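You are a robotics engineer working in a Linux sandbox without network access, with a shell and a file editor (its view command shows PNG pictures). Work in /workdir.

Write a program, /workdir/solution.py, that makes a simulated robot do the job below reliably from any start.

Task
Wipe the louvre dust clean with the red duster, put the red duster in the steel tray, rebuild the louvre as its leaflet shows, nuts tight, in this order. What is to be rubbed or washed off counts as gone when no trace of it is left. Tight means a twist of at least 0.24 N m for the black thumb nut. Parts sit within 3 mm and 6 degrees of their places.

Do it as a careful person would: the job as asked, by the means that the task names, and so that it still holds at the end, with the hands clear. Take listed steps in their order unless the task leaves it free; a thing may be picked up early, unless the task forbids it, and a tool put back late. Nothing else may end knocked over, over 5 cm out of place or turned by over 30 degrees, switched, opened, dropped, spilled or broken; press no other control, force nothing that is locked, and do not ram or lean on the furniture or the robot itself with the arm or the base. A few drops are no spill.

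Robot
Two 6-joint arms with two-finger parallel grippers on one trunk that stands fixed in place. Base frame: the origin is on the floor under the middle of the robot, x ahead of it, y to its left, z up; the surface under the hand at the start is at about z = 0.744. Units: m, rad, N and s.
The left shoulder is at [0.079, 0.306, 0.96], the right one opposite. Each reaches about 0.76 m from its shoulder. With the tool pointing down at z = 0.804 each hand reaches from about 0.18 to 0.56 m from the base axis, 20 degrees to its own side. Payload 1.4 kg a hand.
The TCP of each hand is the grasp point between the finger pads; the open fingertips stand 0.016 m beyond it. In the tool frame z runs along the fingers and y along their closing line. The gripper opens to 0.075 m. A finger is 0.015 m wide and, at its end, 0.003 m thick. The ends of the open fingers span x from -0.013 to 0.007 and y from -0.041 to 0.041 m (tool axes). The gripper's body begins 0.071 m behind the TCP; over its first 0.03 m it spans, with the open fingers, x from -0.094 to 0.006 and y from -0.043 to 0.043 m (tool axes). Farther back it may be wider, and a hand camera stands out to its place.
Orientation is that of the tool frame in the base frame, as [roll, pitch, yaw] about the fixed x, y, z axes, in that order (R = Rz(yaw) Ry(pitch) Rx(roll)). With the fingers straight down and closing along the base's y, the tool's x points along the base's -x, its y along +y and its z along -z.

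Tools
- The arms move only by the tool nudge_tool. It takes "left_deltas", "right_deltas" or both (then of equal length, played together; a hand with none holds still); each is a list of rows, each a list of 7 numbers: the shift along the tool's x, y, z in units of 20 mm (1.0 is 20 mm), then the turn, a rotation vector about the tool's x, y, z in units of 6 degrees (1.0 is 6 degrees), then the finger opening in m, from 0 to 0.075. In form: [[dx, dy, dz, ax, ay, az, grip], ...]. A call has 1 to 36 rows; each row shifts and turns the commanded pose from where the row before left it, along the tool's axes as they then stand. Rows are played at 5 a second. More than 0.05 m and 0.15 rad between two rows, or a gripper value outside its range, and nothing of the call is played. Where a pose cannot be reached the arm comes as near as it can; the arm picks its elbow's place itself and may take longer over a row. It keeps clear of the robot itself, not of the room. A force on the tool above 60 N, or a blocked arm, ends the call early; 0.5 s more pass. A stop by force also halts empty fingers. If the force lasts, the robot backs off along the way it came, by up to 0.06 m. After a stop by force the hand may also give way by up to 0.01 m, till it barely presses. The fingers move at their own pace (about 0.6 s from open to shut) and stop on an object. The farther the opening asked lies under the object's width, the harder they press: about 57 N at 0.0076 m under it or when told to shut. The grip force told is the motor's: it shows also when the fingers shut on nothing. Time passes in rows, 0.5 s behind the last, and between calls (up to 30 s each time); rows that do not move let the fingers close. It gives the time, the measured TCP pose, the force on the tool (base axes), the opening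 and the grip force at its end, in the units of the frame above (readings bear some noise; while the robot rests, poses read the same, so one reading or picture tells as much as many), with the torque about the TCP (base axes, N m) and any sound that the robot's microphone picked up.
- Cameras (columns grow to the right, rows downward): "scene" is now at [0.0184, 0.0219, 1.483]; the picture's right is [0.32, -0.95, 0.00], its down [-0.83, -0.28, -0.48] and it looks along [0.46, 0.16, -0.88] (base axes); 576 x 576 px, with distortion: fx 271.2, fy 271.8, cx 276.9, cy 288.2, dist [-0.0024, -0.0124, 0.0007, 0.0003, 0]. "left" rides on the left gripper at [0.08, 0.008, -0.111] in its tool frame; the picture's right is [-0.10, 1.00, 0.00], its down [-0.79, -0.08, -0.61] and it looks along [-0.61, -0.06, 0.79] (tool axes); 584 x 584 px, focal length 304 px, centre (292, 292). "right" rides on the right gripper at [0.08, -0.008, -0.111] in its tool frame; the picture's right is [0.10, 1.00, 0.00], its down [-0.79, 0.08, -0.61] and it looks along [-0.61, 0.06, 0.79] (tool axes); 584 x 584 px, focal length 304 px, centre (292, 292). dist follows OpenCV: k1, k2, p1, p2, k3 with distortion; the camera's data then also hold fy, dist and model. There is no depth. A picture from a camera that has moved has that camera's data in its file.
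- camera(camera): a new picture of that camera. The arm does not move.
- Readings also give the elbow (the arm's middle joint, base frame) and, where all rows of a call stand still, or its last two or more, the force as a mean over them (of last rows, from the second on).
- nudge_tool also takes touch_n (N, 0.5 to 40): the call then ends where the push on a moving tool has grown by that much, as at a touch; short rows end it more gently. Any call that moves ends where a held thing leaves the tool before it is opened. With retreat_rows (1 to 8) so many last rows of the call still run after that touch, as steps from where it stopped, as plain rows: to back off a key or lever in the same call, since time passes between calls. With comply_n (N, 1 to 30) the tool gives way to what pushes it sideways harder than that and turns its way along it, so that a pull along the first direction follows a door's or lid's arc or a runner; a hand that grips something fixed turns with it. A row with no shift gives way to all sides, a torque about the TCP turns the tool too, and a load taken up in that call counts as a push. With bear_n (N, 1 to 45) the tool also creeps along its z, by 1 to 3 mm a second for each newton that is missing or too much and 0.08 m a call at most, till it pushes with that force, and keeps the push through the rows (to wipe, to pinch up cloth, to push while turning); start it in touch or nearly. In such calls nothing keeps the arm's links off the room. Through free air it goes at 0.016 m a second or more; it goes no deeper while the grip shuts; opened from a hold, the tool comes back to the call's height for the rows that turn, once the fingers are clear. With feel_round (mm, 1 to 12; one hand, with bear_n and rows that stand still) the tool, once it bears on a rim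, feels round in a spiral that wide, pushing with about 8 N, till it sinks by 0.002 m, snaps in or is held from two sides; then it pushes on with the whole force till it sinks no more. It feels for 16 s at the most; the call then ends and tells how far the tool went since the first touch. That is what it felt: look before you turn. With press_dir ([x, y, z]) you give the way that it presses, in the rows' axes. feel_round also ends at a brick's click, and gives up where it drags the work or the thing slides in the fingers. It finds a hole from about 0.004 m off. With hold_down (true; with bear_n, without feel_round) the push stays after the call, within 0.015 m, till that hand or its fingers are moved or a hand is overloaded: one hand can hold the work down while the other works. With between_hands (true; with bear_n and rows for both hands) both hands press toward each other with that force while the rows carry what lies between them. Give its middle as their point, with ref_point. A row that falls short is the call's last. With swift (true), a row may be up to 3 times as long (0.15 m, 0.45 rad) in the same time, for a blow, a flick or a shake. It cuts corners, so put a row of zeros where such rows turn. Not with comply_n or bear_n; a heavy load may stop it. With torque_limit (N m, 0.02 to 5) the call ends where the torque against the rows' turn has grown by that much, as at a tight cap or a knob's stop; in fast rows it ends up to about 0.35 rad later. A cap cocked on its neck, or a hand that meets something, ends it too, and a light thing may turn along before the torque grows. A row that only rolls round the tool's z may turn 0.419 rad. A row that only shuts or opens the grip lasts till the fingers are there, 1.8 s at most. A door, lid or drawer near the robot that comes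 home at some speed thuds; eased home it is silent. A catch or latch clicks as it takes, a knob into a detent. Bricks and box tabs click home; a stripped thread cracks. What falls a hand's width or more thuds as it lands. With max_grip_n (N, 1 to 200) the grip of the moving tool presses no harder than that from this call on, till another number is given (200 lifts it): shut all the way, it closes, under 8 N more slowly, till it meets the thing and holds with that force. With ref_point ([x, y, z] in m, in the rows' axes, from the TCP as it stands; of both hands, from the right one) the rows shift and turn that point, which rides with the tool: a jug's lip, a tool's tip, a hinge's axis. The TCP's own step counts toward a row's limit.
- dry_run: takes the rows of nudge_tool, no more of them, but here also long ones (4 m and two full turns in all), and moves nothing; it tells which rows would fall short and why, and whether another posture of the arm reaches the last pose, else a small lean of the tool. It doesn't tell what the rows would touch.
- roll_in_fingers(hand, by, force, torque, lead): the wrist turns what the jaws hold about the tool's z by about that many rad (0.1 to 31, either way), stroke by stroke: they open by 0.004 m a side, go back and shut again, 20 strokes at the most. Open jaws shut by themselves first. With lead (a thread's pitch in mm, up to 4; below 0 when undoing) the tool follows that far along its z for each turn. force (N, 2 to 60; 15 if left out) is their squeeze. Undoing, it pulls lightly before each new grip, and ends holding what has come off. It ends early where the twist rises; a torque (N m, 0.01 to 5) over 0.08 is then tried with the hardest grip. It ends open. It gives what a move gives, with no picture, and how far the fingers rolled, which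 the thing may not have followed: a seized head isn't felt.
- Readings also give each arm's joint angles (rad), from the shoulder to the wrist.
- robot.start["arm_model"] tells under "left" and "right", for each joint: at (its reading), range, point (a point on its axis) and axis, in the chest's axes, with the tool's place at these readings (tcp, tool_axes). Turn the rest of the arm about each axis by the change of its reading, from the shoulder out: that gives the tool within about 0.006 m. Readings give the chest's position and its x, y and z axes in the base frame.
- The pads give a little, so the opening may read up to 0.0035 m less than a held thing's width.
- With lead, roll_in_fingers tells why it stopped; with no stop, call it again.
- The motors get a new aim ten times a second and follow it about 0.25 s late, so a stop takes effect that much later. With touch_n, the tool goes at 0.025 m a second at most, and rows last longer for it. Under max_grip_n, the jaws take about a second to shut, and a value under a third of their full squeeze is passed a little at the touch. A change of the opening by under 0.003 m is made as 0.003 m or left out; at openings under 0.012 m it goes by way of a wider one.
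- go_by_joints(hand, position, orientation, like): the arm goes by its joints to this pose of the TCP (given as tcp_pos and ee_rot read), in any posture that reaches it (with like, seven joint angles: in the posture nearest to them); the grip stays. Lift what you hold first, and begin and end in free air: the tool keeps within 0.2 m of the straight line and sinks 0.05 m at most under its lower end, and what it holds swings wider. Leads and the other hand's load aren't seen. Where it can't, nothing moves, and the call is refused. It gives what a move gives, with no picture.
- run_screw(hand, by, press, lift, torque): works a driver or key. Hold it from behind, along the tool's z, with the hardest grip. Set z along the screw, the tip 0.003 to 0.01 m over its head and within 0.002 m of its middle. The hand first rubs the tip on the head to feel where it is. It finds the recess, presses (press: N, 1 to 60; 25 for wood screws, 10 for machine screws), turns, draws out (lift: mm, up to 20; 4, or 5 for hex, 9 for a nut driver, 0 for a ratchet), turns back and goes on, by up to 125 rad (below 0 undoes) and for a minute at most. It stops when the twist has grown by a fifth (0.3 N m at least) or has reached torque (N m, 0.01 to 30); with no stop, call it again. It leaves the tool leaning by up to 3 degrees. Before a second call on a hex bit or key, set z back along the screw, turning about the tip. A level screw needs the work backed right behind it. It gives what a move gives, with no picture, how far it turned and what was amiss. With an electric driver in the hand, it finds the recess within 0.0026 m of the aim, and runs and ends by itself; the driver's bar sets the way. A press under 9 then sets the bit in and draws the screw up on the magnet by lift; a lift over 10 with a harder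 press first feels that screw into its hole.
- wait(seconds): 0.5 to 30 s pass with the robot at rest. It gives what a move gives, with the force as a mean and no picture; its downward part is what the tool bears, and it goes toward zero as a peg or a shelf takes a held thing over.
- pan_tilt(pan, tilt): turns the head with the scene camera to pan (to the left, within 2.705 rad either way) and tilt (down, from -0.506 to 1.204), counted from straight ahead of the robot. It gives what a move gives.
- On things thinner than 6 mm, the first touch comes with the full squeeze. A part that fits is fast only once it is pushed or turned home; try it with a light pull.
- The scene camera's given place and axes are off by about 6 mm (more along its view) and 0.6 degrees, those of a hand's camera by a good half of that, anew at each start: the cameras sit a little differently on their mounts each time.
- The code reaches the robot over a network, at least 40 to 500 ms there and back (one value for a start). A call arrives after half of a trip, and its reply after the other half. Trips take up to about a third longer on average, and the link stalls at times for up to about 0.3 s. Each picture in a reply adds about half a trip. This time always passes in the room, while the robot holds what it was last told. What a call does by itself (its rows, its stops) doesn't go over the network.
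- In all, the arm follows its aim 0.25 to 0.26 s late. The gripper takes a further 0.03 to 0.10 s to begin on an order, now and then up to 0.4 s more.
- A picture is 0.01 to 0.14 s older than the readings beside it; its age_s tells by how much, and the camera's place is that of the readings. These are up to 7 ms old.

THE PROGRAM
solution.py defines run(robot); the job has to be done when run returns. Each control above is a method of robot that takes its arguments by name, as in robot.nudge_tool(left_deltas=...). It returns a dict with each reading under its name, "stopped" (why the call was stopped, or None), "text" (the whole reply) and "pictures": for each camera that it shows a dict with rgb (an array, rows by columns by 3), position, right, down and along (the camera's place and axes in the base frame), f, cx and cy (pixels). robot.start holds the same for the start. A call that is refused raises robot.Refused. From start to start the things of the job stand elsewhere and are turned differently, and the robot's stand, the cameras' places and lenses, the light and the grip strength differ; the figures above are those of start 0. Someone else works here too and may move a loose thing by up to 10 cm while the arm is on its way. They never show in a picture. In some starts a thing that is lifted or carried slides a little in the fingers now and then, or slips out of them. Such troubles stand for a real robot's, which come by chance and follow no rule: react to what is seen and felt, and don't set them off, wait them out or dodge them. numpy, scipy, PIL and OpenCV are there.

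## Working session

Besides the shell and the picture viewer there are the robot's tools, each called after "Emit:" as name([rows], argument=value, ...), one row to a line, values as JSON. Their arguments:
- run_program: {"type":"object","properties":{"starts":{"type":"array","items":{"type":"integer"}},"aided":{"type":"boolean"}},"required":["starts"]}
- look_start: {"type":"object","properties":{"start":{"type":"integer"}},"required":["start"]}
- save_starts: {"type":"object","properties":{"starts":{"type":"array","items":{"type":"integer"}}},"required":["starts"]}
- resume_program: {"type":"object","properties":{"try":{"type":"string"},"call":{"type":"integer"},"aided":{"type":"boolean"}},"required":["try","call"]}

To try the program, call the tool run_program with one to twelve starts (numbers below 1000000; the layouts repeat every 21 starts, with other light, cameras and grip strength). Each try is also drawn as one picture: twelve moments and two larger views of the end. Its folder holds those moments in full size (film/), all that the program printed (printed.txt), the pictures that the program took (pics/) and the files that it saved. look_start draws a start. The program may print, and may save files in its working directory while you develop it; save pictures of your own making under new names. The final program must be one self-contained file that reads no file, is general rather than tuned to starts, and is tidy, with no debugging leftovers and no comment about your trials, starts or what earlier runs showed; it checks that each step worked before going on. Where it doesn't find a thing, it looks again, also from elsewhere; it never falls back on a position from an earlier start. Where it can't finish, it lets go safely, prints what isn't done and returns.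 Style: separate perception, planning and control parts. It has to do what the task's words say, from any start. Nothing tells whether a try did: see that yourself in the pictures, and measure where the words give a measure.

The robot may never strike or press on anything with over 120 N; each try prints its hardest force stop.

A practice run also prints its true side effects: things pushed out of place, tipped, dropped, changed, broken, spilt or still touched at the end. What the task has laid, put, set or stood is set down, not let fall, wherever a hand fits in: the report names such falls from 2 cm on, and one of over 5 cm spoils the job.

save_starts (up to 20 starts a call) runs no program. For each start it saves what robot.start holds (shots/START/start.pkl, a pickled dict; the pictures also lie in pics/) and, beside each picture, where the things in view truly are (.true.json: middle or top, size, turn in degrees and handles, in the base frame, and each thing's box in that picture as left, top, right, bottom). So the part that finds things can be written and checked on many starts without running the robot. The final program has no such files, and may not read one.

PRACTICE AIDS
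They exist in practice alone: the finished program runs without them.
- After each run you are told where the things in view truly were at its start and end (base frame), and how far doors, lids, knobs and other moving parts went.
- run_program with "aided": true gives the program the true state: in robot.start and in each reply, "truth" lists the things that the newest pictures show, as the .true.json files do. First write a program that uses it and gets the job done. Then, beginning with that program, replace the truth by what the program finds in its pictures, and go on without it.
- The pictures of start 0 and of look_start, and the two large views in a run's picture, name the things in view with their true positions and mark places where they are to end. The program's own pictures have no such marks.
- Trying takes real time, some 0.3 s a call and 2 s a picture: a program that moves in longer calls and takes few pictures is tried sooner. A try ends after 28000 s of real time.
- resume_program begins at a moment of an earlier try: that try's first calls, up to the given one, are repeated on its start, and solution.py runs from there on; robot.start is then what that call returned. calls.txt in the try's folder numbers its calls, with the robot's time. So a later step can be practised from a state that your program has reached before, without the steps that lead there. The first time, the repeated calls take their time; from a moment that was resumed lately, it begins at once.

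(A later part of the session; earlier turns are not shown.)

```bash
cd /workdir && cat > nt <<'E'
#!/usr/bin/env python
"""nt run: per nut: pecks, turns, last twist, seen height"""
import glob,re,sys
for f in sorted(glob.glob('/workdir/runs/%s*/log.txt'%sys.argv[1])):
    o=f.split('/')[3][-3:];d=0
    for l in open(f):
        if m:=re.search(r'in (\w+) nut .*pecks (\d+)',l): o+=f"  p{m[2]}{'' if m[1]=='True' else 'NO'}"
        if m:=re.search(r'driven (\w+) (\w+) (\d+) .*tilt (\S+) roll \S+ (.*)',l):
            w=m[5].split();n=sum(x[0]!='o' for x in w)-2*sum(x[0]=='T' for x in w);d=1
            o+=f" {n*int(m[3])/360:.1f}t {w[-1]}{'' if m[1]=='True' else 'NO'}"+''.join(x for x in w if x[0]=='o')
        if d and (m:=re.search(r'  seen (.*)',l)): o+=' z'+m[1].strip('[] ').split()[-1];d=0
    print(o)
E
chmod +x nt; cp -r runs/047_* keep/; ./sm 047 | sed -E 's/ (v[1-9]|parts|tray|reach|off|opening|finish)@[0-9]+//g' | cut -c1-900 | grep -v '^$'; ./nt 047
```

```text
047_start152 bar@329 s1@367 <416 HUNT strip [87.5 0 6 90 ] (a> s2@416 n1@471 n2@543 n3@616 n4@687 <762 END t 1674.5 real 1867 left> 
047_start154 <177 !vane unseen> bar@363 s1@402 s2@435 n1@468 n2@558 <564 !nut is not where it was see> <570 HUNT nut [-160.2 -527.4 -21.> n3@702 <783 REFUSED go_by_joints it foun> n4@787 <862 END t 1904.8 real 2164 left> 
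047_start155 <70 MOVED nut [119 -243] by [9> bar@353 s1@392 s2@423 <458 !strip nogo> n1@486 n2@559 n3@633 n4@720 <793 END t 1658.4 real 1873 left> 
047_start156 <108 MOVED vane [-39 272] by [-2> <108 MOVED vane [-44 247] by [-1> <108 MOVED vane [-48 221] by [-1> bar@320 s1@358 <387 !strip nogo> s2@412 n1@463 n2@543 n3@632 n4@715 <789 END t 1638.3 real 1870 left> 
047_start157 <69 !fingers did not get nut> bar@376 s1@431 <463 !strip nogo> s2@491 <540 HUNT strip [-87.5 0 6 90 ] (> <540 !strip unseen> <552 HUNT strip [-87.5 0 6 90 ] (> n1@594 <601 HUNT nut [6.8 14.5 -24.5 60> n2@674 n3@810 n4@882 <955 END t 2189.7 real 2314 left> 
047_start158 <59 !fingers did not get nut> bar@319 s1@356 s2@386 n1@422 <428 HUNT nut [-8.4 8.6 -24.2 -0.> n2@497 n3@578 n4@651 <722 END t 1405.2 real 1664 left> 
047_start159 <18 drag right [210.9 -244.4 -21> <31 drag right [172 -245.6 -20.4> <53 ROUTE GAP 0.6> <69 ROUTE GAP -0.8> <85 ROUTE GAP -1.0> <93 !some dust is still to be se> <101 ROUTE GAP -1.1> <117 ROUTE GAP -1.4> bar@453 s1@491 s2@527 n1@557 n2@641 n3@792 n4@887 <902 held UNSEEN fit 20/36/44 [-0> <978 END t 1992.9 real 2985 left> 
047_start160 bar@328 <335 !fingers did not get tie bar> <343 HUNT tie bar [218 -23.1 -18.> <365 !tie bar nogo> <475 drag left [175.1 302.3 72.3]> s1@489 <534 HUNT strip [87.5 0 6 90 ] (a> s2@534 n1@567 n2@665 n3@749 <791 HUNT nut [-87.5 148.5 19 0 ]> <791 !nut unseen> <803 HUNT nut [-87.5 148.5 19 0 ]> n4@878 <1014 END t 2092.9 real 2503 left> 
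047_start161 bar@315 s1@351 s2@384 <415 !strip nogo> n1@480 n2@557 n3@629 n4@700 <772 END t 1482.9 real 1780 left> 
047_start172 bar@335 s1@372 s2@435 n1@473 n2@626 <632 !nut is not where it was see> <638 HUNT nut [76.5 -241.7 -23.1> n3@758 <762 drag left [194.9 170.5 -17.9> n4@839 <839 ROUTE GAP 0.8> <842 drag left [149.5 582.3 -18.5> <935 END t 1823.8 real 2204 left> 
047_start181 <221 !vane nogo> bar@340 <409 drag left [165.3 305.4 78.8]> s1@432 s2@474 n1@507 n2@578 n3@648 n4@723 <726 drag left [337.9 258.7 -17.9> <736 drag left [309.4 259.9 -17 ]> <762 !nut is not where it was see> <769 HUNT nut [120 220 -23 -15] F> <797 HUNT nut [0 0 0 90] False ['> <803 HUNT nut [130 0 0 90] False> <810 HUNT nut [-0 470 0 0] False> <816 HUNT nut [-0 300 0 0] False> <822 HUNT nut [240 470 0 90] Fals> <828 HUNT nut [260 220 0 90] Fals> <835 HUNT nut [260 -0 0 90] False> <841 HUNT nut [260 -250 0 90] Fal> <847 HUNT nut [-0 -300 0 0] False> <853 HUNT nut [30 -470 0 0] False> <853 !no nut is to be found> <859 !nohand nut> <865 HUNT nut [160.4 105.3 -22.9> <893 HUNT nut [0 0 0 90] False ['> <899 HUNT nut [130 0 0 90] False> <906 HUNT nut [-0 470 0 0] False> <912 HUNT nut [-0 300 0 0] False> <918 HUNT nut [240 470 0 90] Fals> <924 HUNT nut [260 220 0 90] Fals> <931 HUNT 
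047_start193 bar@302 s1@339 s2@396 n1@431 n2@549 n3@622 <626 drag left [195.3 169.9 -17 ]> n4@702 <702 ROUTE GAP 1.6> <705 drag left [149.6 581.7 -18.5> <709 ROUTE GAP 2.4> <797 END t 1655.6 real 2003 left> 
152  p1 6.2t T52 z-0.1  p1 6.2t T58o4o4 z-0.  p1 6.2t T59 z-0.5  p2 6.2t T53 z-0.
154  p4 6.7t T59o6 z0.2  p3 8.9t T46o4o5 z0.7  p1 8.7t T57o4 z0.1  p1 6.4t T48 z0.5
155  p1 6.2t T63o4 z0.3  p1 6.7t T46o4 z-0.1  p1 8.9t T49 z0.4  p1 6.2t T55 z0.7
156  p5 6.2t T64 z0.2  p8 6.2t T55o5 z0.2  p1 7.3t T54o5 z-0.  p1 6.1t T48o4 z0.4
157  p1 6.2t T67o4 z0.5  p1 5.6t T72o5o4o4o4o4o4o4o4 z1.  p1 6.2t T70 z0.3  p1 6.2t T57o4 z0.3
158  p1 6.2t T58 z0.3  p6 6.2t T60 z0.1  p1 6.2t T67 z0.2  p1 6.2t T60 z0.5
159  p1 8.0t T49 z0.2  p4 6.7t T47 z0.7  p4 7.8t T57o4o4 z-0.5  p1 6.2t T56o4o4 z0.4
160  p4 8.9t T63 z-0.  p1 7.6t T47o4 z0.5  p4  p1 6.2t T52o4o4 z-0.1  p20 6.4t T57 z-0.
161  p1 7.1t T50o5 z0.3  p1 6.2t T81 z0.2  p1 6.2t T55o4 z0.1  p1 6.2t T56o4 z1.
172  p3 5.5t T97o4o11o9 z0.  p1 6.7t T80o4 z0.5  p1 6.2t T55o5o5 z0.2  p1 6.2t T54 z0.3
181  p2 6.2t T48 z0.4  p1 6.2t T49 z0.6  p2 6.2t T56o4o5 z0.3
193  p8 6.2t T67 z0.3  p1 6.2t T48o5 z0.7  p1 6.2t T49o6o4 z0.7  p1 6.2t T52 z0.4
```

```bash
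cd /workdir && ./sm 047_start181 | cut -c1-2500; ./lg 047_start181 700 1124 | cut -c1-220 | head -150
```

```text
047_start181 parts@0 off@5 tray@39 opening@48 v1@54 v2@89 v3@115 v4@141 v5@168 v6@194 <221 !vane nogo> v7@241 v8@278 v9@305 bar@340 reach@377 <409 drag left [165.3 305.4 78.8]> s1@432 s2@474 n1@507 n2@578 n3@648 n4@723 <726 drag left [337.9 258.7 -17.9> <736 drag left [309.4 259.9 -17 ]> <762 !nut is not where it was see> <769 HUNT nut [120 220 -23 -15] F> <797 HUNT nut [0 0 0 90] False ['> <803 HUNT nut [130 0 0 90] False> <810 HUNT nut [-0 470 0 0] False> <816 HUNT nut [-0 300 0 0] False> <822 HUNT nut [240 470 0 90] Fals> <828 HUNT nut [260 220 0 90] Fals> <835 HUNT nut [260 -0 0 90] False> <841 HUNT nut [260 -250 0 90] Fal> <847 HUNT nut [-0 -300 0 0] False> <853 HUNT nut [30 -470 0 0] False> <853 !no nut is to be found> <859 !nohand nut> <865 HUNT nut [160.4 105.3 -22.9> <893 HUNT nut [0 0 0 90] False ['> <899 HUNT nut [130 0 0 90] False> <906 HUNT nut [-0 470 0 0] False> <912 HUNT nut [-0 300 0 0] False> <918 HUNT nut [240 470 0 90] Fals> <924 HUNT nut [260 220 0 90] Fals> <931 HUNT nut [260 -0 0 90] False> <937 HUNT nut [260 -250 0 90] Fal> <943 HUNT nut [-0 -300 0 0] False> <949 HUNT nut [30 -470 0 0] False> <949 !no nut is to be found> <977 HUNT nut [0 0 0 90] False ['> <983 HUNT nut [130 0 0 90] False> <990 HUNT nut [-0 470 0 0] False> <996 HUNT nut [-0 300 0 0] False> <1002 HUNT nut [240 470 0 90] Fals> <1008 HUNT nut [260 220 0 90] Fals> <1015 HUNT nut [260 -0 0 90] False> <1021 HUNT nut [260 -250 0 90] Fal> <1027 HUNT nut [-0 -300 0 0] False> <1033 HUNT nut [30 -470 0 0] False> <1033 !no nut is to be found> <1061 HUNT nut [0 0 0 90] False ['> <1067 HUNT nut [130 0 0 90] False> <1074 HUNT nut [-0 470 0 0] False> <1080 HUNT nut [-0 300 0 0] False>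 <1086 HUNT nut [240 470 0 90] Fals> <1092 HUNT nut [260 220 0 90] Fals> <1099 HUNT nut [260 -0 0 90] False> <1105 HUNT nut [260 -250 0 90] Fal> <1111 HUNT nut [-0 -300 0 0] False> <1117 HUNT nut [30 -470 0 0] False> <1117 !no nut is to be found> <1123 !nohand nut> <1123 SKIPPED nohand nut> finish@1123 <1124 END t 2221.2 real 2695 left> 


711 STOPPED nudge_tool stopped in row 13 (left hand): the held thing left the tool; the commanded pose is now the measured one {'swift': np.True_ 'max_grip_n': 20}
717 driven True left 160 0 tilt -0.0 roll 0.0 7 6 6 7 4 6 7 o4 4 3 5 8 8 7 S o5 -1 T56
723  seen [0 0.3]
723 sits True ['true' ([-85.1 151.5 12.0] 0)]
723 == fitting and tightening nut 4 t 1351.7 real 1823
726 stock nut(327263) [1 1 0 0 0 1]
726 drag left [337.9 258.7 -17.9] yaw 81.9 tilt 0.0 roll -52.0 [-59.4 8.49 -0] |[0.8 -1.3 2.5] 3.0 |[4 -0.4 7.1] -0.7
733 stock nut(301262) [1 1 0 0 0 1]
736 stock nut(299268) [1 1 0 0 0 1]
736 drag left [309.4 259.9 -17] yaw 66.9 tilt 0.0 roll -48.0 [-32.19 13.74 -0] |[1.5 -1.8 2.6] 0.6 |[2.4 -1.1 3.1] -0.6
743 stock nut(274274) [1 1 0 0 0 1]
743 grasp left 0.63 [266.9 274.4 -18.3] yaw 0.0 tilt 40.0 roll 0.0 -> [112.8 221.9 -17.9] yaw -15.0 tilt 40.0 roll 0.0 |[0.2 1 1.1] 3.4
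747 fingers 0.0221 33.6
752 held True fit 27/34/44 [0 -0.3 0 0.5 -0.1 0.9] ['true' ([90 149.3 12.0] 0)] mine [117.9 221.7 -7 -14.7] |[-1.4 1.2 1.3] 2.2
760 stock [1 1 0 0 0 0]
762 stock [1 1 0 0 0 0]
762 TROUBLE the thumb nut is not where it was seen
769 HUNT thumb nut [120 220 -23 -15] False ['true' ([90 149.3 12.0] 0)]
771 stock [1 1 0 0 0 0]
773 stock [1 1 0 0 0 0]
775 stock [1 1 0 0 0 0]
777 stock [1 1 0 0 0 0]
780 stock [1 1 0 0 0 0]
783 stock [1 1 0 0 0 0]
786 stock [1 1 0 0 0 0]
788 stock [1 1 0 0 0 0]
790 stock [1 1 0 0 0 0]
797 HUNT thumb nut [0 0 0 90] False ['true' ([-85.1 151.5 12.0] 0)]
803 HUNT thumb nut [130 0 0 90] False ['true' ([90 149.3 12.0] 0)]
810 HUNT thumb nut [0 470 0 0] False ['true' ([-85.1 151.5 12.0] 0)]
816 HUNT thumb nut [0 300 0 0] False ['true' ([-85.1 151.5 12.0] 0)]
822 HUNT thumb nut [240 470 0 90] False ['true' ([90 149.3 12.0] 0)]
828 HUNT thumb nut [260 220 0 90] False ['true' ([90 149.3 12.0] 0)]
835 HUNT thumb nut [260 0 0 90] False ['true' ([90 149.3 12.0] 0)]
841 HUNT thumb nut [260 -250 0 90] False ['true' ([90 149.3 12.0] 0)]
847 HUNT thumb nut [0 -300 0 0] False ['true' ([90 149.3 12.0] 0)]
853 HUNT thumb nut [30 -470 0 0] False ['true' ([90 149.3 12.0] 0)]
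853 TROUBLE no thumb nut is to be found
855 stock [1 1 0 0 0 0]
857 stock [1 1 0 0 0 0]
859 stock nut(160105) [1 1 0 0 0 1]
859 TROUBLE no hand can get at the thumb nut
865 HUNT thumb nut [160.4 105.3 -22.9 0] False ['true' ([90 149.3 12.0] 0)]
867 stock [1 1 0 0 0 0]
869 stock [1 1 0 0 0 0]
871 stock [1 1 0 0 0 0]
873 stock [1 1 0 0 0 0]
876 stock [1 1 0 0 0 0]
879 stock [1 1 0 0 0 0]
882 stock [1 1 0 0 0 0]
884 stock [1 1 0 0 0 0]
886 stock [1 1 0 0 0 0]
893 HUNT thumb nut [0 0 0 90] False ['true' ([-85.1 151.5 12.0] 0)]
899 HUNT thumb nut [130 0 0 90] False ['true' ([90 149.3 12.0] 0)]
906 HUNT thumb nut [0 470 0 0] False ['true' ([-85.1 151.5 12.0] 0)]
912 HUNT thumb nut [0 300 0 0] False ['true' ([-85.1 151.5 12.0] 0)]
918 HUNT thumb nut [240 470 0 90] False ['true' ([90 149.3 12.0] 0)]
924 HUNT thumb nut [260 220 0 90] False ['true' ([90 149.3 12.0] 0)]
931 HUNT thumb nut [260 0 0 90] False ['true' ([90 149.3 12.0] 0)]
937 HUNT thumb nut [260 -250 0 90] False ['true' ([90 149.3 12.0] 0)]
943 HUNT thumb nut [0 -300 0 0] False ['true' ([90 149.3 12.0] 0)]
949 HUNT thumb nut [30 -470 0 0] False ['true' ([90 149.3 12.0] 0)]
949 TROUBLE no thumb nut is to be found
951 stock [1 1 0 0 0 0]
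953 stock [1 1 0 0 0 0]
955 stock [1 1 0 0 0 0]
957 stock [1 1 0 0 0 0]
960 stock [1 1 0 0 0 0]
963 stock [1 1 0 0 0 0]
966 stock [1 1 0 0 0 0]
968 stock [1 1 0 0 0 0]
970 stock [1 1 0 0 0 0]
977 HUNT thumb nut [0 0 0 90] False ['true' ([-85.1 151.5 12.0] 0)]
983 HUNT thumb nut [130 0 0 90] False ['true' ([90 149.3 12.0] 0)]
990 HUNT thumb nut [0 470 0 0] False ['true' ([-85.1 151.5 12.0] 0)]
996 HUNT thumb nut [0 300 0 0] False ['true' ([-85.1 151.5 12.0] 0)]
1002 HUNT thumb nut [240 470 0 90] False ['true' ([90 149.3 12.0] 0)]
1008 HUNT thumb nut [260 220 0 90] False ['true' ([90 149.3 12.0] 0)]
1015 HUNT thumb nut [260 0 0 90] False ['true' ([90 149.3 12.0] 0)]
1021 HUNT thumb nut [260 -250 0 90] False ['true' ([90 149.3 12.0] 0)]
1027 HUNT thumb nut [0 -300 0 0] False ['true' ([90 149.3 12.0] 0)]
1033 HUNT thumb nut [30 -470 0 0] False ['true' ([90 149.3 12.0] 0)]
1033 TROUBLE no thumb nut is to be found
1035 stock [1 1 0 0 0 0]
1037 stock [1 1 0 0 0 0]
1039 stock [1 1 0 0 0 0]
1041 stock [1 1 0 0 0 0]
1044 stock [1 1 0 0 0 0]
1047 stock [1 1 0 0 0 0]
1050 stock [1 1 0 0 0 0]
1052 stock [1 1 0 0 0 0]
1054 stock [1 1 0 0 0 0]
1061 HUNT thumb nut [0 0 0 90] False ['true' ([-85.1 151.5 12.0] 0)]
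1067 HUNT thumb nut [130 0 0 90] False ['true' ([90 149.3 12.0] 0)]
1074 HUNT thumb nut [0 470 0 0] False ['true' ([-85.1 151.5 12.0] 0)]
1080 HUNT thumb nut [0 300 0 0] False ['true' ([-85.1 151.5 12.0] 0)]
1086 HUNT thumb nut [240 470 0 90] False ['true' ([90 149.3 12.0] 0)]
1092 HUNT thumb nut [260 220 0 90] False ['true' ([90 149.3 12.0] 0)]
1099 HUNT thumb nut [260 0 0 90] False ['true' ([90 149.3 12.0] 0)]
1105 HUNT thumb nut [260 -250 0 90] False ['true' ([90 149.3 12.0] 0)]
1111 HUNT thumb nut [0 -300 0 0] False ['true' ([90 149.3 12.0] 0)]
1117 HUNT thumb nut [30 -470 0 0] False ['true' ([90 149.3 12.0] 0)]
1117 TROUBLE no thumb nut is to be found
1119 stock [1 1 0 0 0 0]
1121 stock [1 1 0 0 0 0]
1123 stock nut(159101) [1 1 0 0 0 1]
1123 TROUBLE no hand can get at the thumb nut
1123 SKIPPED no hand can get at the thumb nut
1123 PRINT Not done: fitting and tightening nut 4 as no hand can get at the thumb nut.
1123 == finish t 2211.3 real 2690
1124 END t 2221.2 real 2695 left 0
```

```bash
cd /workdir && wc src/* && cat src/90_job.py
```

```text
   174    873   6734 src/10_geometry.py
   220   1422  10686 src/20_shapes.py
   356   2266  19463 src/30_pictures.py
    92    517   4727 src/40_calibration.py
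   289   1931  15632 src/50_finding.py
   119    964   8138 src/55_strays.py
   133    925   7545 src/60_room.py
   270   1995  15876 src/65_grasps.py
   193   1067  10171 src/70_arm.py
   255   1326  13051 src/80_cell.py
   575   3189  30247 src/85_handling.py
   171    844   8476 src/90_job.py
  2847  17319 150746 total


# ======================================================================================================
# The job
# ======================================================================================================


class Job:
    """The task's steps in their order. Each one checks its result, and raises Trouble to be tried again."""

    TRIES = 7
    STOCK = {DUSTER: 1, TRAY: 1, STRIP: 2, VANE: 9, BAR: 1, NUT: 4}
    STRIP_GOALS = [flat_pose(u, 0, STRIP.size[2], np.pi / 2) for u in STUDS[::2, 0]]
    NUT_GOALS = [pose([*stud, STRIP.size[2] + NUT.size[2]]) for stud in STUDS]

    def __init__(self, robot):
        self.robot, self.workplace, self.at_seat, self.attempt, self.rakings_left = robot, None, None, 0, 6
        self.steps = [("finding the louvre and its parts", "look_round"), ("wiping the dust off", "wipe"),
                      ("putting the duster in the tray", "stow_duster"), ("clearing the frame's opening", "clear_opening")]
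        self.steps += [(f"fitting vane {i + 1}", "fit", VANE, pose([0, v, 0])) for i, v in enumerate(SLOTS)]
        self.steps += [("fitting the tie bar", "fit", BAR, flat_pose(0, 0, 0.008, np.pi / 2))]
        self.steps += [("bringing the nuts within reach", "gather_nuts")]
        self.steps += [(f"fitting trim strip {i + 1}", "fit", STRIP, goal) for i, goal in enumerate(self.STRIP_GOALS)]
        self.steps += [(f"fitting and tightening nut {i + 1}", "screw_on", NUT, goal) for i, goal in enumerate(self.NUT_GOALS)]

    def look_round(self):
        if self.workplace is None:
            self.workplace = Workplace(self.robot)
            self.room, self.fitter, self.wiper = self.workplace.room, Fitter(self.workplace), Wiper(self.workplace)
        self.workplace.clear_view()
        self.workplace.find(self.STOCK)

    def wipe(self):
        for depth in (0.003, 0.006, 0.009):
            self.wiper.fetch_for(self.wiper.stroke_ends())
            self.wiper.wipe(depth)
            if not self.wiper.dust_left():
                return
        raise Trouble("some dust is still to be seen")

    def stow_duster(self):
        self.workplace.find({TRAY: 1})
        if not self.room.all_of(TRAY):
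            raise Trouble("the tray is not to be found")
        tray = self.room.all_of(TRAY)[0]
        floor = place_of(tray.place) - (TRAY.size[2] - 0.004) * UP
        if all(np.isinf(leaning(self.room, arm, [floor + 0.02 * UP])[1]) for arm in self.workplace.arms):
            self.workplace.refute(tray)
            raise Trouble("no hand reaches the tray")
        self.wiper.fetch_for([floor + 0.02 * UP])
        self.wiper.lay(floor)
        if not self.room.all_of(TRAY):
            self.room.things.append(tray)
        if not any(cloth.lies_in(self.room.all_of(TRAY)[0], 0.85 - 0.025 * self.attempt) for cloth in self.room.all_of(DUSTER)):
            raise Trouble("the duster does not lie inside the tray")

    def clear_opening(self):
        """Nuts that lie inside the frame would be shut in by the vanes, so they are set aside first."""
        arm = self.workplace.nearest_arm(np.zeros(3))
        for _ in range(5):
            inside = self.workplace.nuts_in_opening(arm)
            if not inside:
                return
            spots = free_spots(self.room, [arm.calibration], 0.05) or free_spots(self.room, [arm.calibration], 0.03)
            self.fitter.take(inside, [pose(spot + NUT.size[2] * UP) for spot in spots])
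            self.fitter.set_down()
        raise Trouble("a nut still lies inside the frame")

    def gather_nuts(self):
        """A nut that the fingers cannot get behind is raked nearer while there is still a loose strip to do it with."""
        arms = self.workplace.arms
        if self.fitter.holding:
            self.fitter.put_aside()
        while self.rakings_left:
            self.workplace.find({NUT: len(STUDS), STRIP: 1})
            far = [nut for nut in self.room.all_of(NUT) if is_out_of_reach(self.room, arms, nut)]
            if not far or not self.room.all_of(STRIP):
                return
            self.rakings_left -= 1
            nut = self.workplace.seen_again(min(far, key=lambda nut: norm(place_of(nut.place))))
            self.fitter.rake(nut, lambda nut: best_grasp(self.room, arms, [nut], [nut.place], rough=True).cost < 2, self.STRIP_GOALS[0])

    def fetch(self, part, goal):
        things = self.workplace.one_more(part)
        if not things:
            raise Trouble(f"no {part.name} is to be found")
        things = sorted((thing for thing in things if thing.astray), key=lambda thing: -thing.place[2, 3])[:1] or things
        if part is VANE:
            things = sorted(things, key=lambda thing: -thing.place[1, 3])[:1]
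        self.fitter.take(things, [goal])

    def fit(self, part, goal):
        """After a try that got as far as the seat, looks there first, so that no seat gets a second part."""
        fitter, seat = self.fitter, SEATS[part]
        if fitter.holding and fitter.misfits > 1 and part is not VANE:
            fitter.put_aside()
        elif not fitter.holding and self.at_seat and fitter.sits_right(*self.at_seat, part, goal, seat.rest):
            return
        if not fitter.holding:
            self.fetch(part, goal)
        if not fitter.carry(seat.clear + 0.012) and part in (BAR, STRIP) and self.attempt % 3 == 0:
            fitter.put_back()
            raise Trouble(f"the {part.name} does not sit in the fingers as it should")
        self.at_seat = fitter.grasp.arm, fitter.grasp.goal @ fitter.grasp.hold
        if not fitter.insert():
            raise Trouble(f"the {part.name} does not go into its seat")
        fitter.release()
        if not fitter.sits_right(*self.at_seat, part, goal, seat.rest):
            raise Trouble(f"the {part.name} is not seen down in its seat")

    def screw_on(self, part, goal):
        self.fit(part, goal)
        nut = min(self.room.all_of(part, fitted=True), key=lambda nut: norm(place_of(nut.place) - place_of(goal)))
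        driver = NutDriver(self.workplace, nut)
        self.at_seat = driver.arm, driver.arm.tool
        tight = driver.run_down()
        if not (self.fitter.sits_right(*self.at_seat, part, goal) and tight):
            raise Trouble("the nut has not come down tight")

    def recover(self):
        """Backs the hands off the work, and forgets a part that a hand has lost."""
        if self.fitter.is_held_back():
            self.fitter.release()
        if self.fitter.grasp and not self.fitter.holding:
            self.fitter.grasp.arm.set_fingers(self.fitter.grasp.arm.opening + 0.012)
            self.room.held.place = self.fitter.grasp.arm.tool @ self.fitter.in_hand
            self.room.lose(self.room.held)
            self.fitter.grasp = self.room.held = None
        for arm in self.workplace.arms:
            if arm.tool[2, 3] < 0.06:
                arm.press(within_reach(arm.calibration, raised(arm.tool, 0.07 - arm.tool[2, 3])), step=0.008)

    def do(self, action, *arguments):
        """Tries a step a few times. Gives what was wrong in the end, or None."""
        problem = self.at_seat = None
        for self.attempt in range(self.TRIES):
            try:
                if self.attempt and self.workplace:
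                    self.recover()
                return getattr(self, action)(*arguments)
            except Trouble as trouble:
                problem = str(trouble)
        return problem

    def finish(self):
        """Puts down what a hand may still hold, and takes the hands clear."""
        self.recover()
        if self.fitter.holding:
            self.fitter.put_aside()
        if self.wiper.has_duster():
            self.wiper.lay(place_of(self.room.held.place) - DUSTER.size[2] * UP)
        for arm in self.workplace.arms:
            self.workplace.park(arm)

    def run(self):
        """After a step that cannot be done, only the steps of its own kind are still tried."""
        failed = []
        while self.steps and all(step[1:3] == self.steps[0][1:3] for step in failed):
            problem = self.do(*self.steps[0][1:])
            step = self.steps.pop(0)
            if problem:
                failed.append(step)
                print(f"Not done: {step[0]}, as {problem}.")
            if self.workplace and (failed or not self.steps):
                self.do("finish")
        if self.steps:
            print("Not begun: " + ", ".join(step[0] for step in self.steps) + ".")


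def run(robot):
    Job(robot).run()
```

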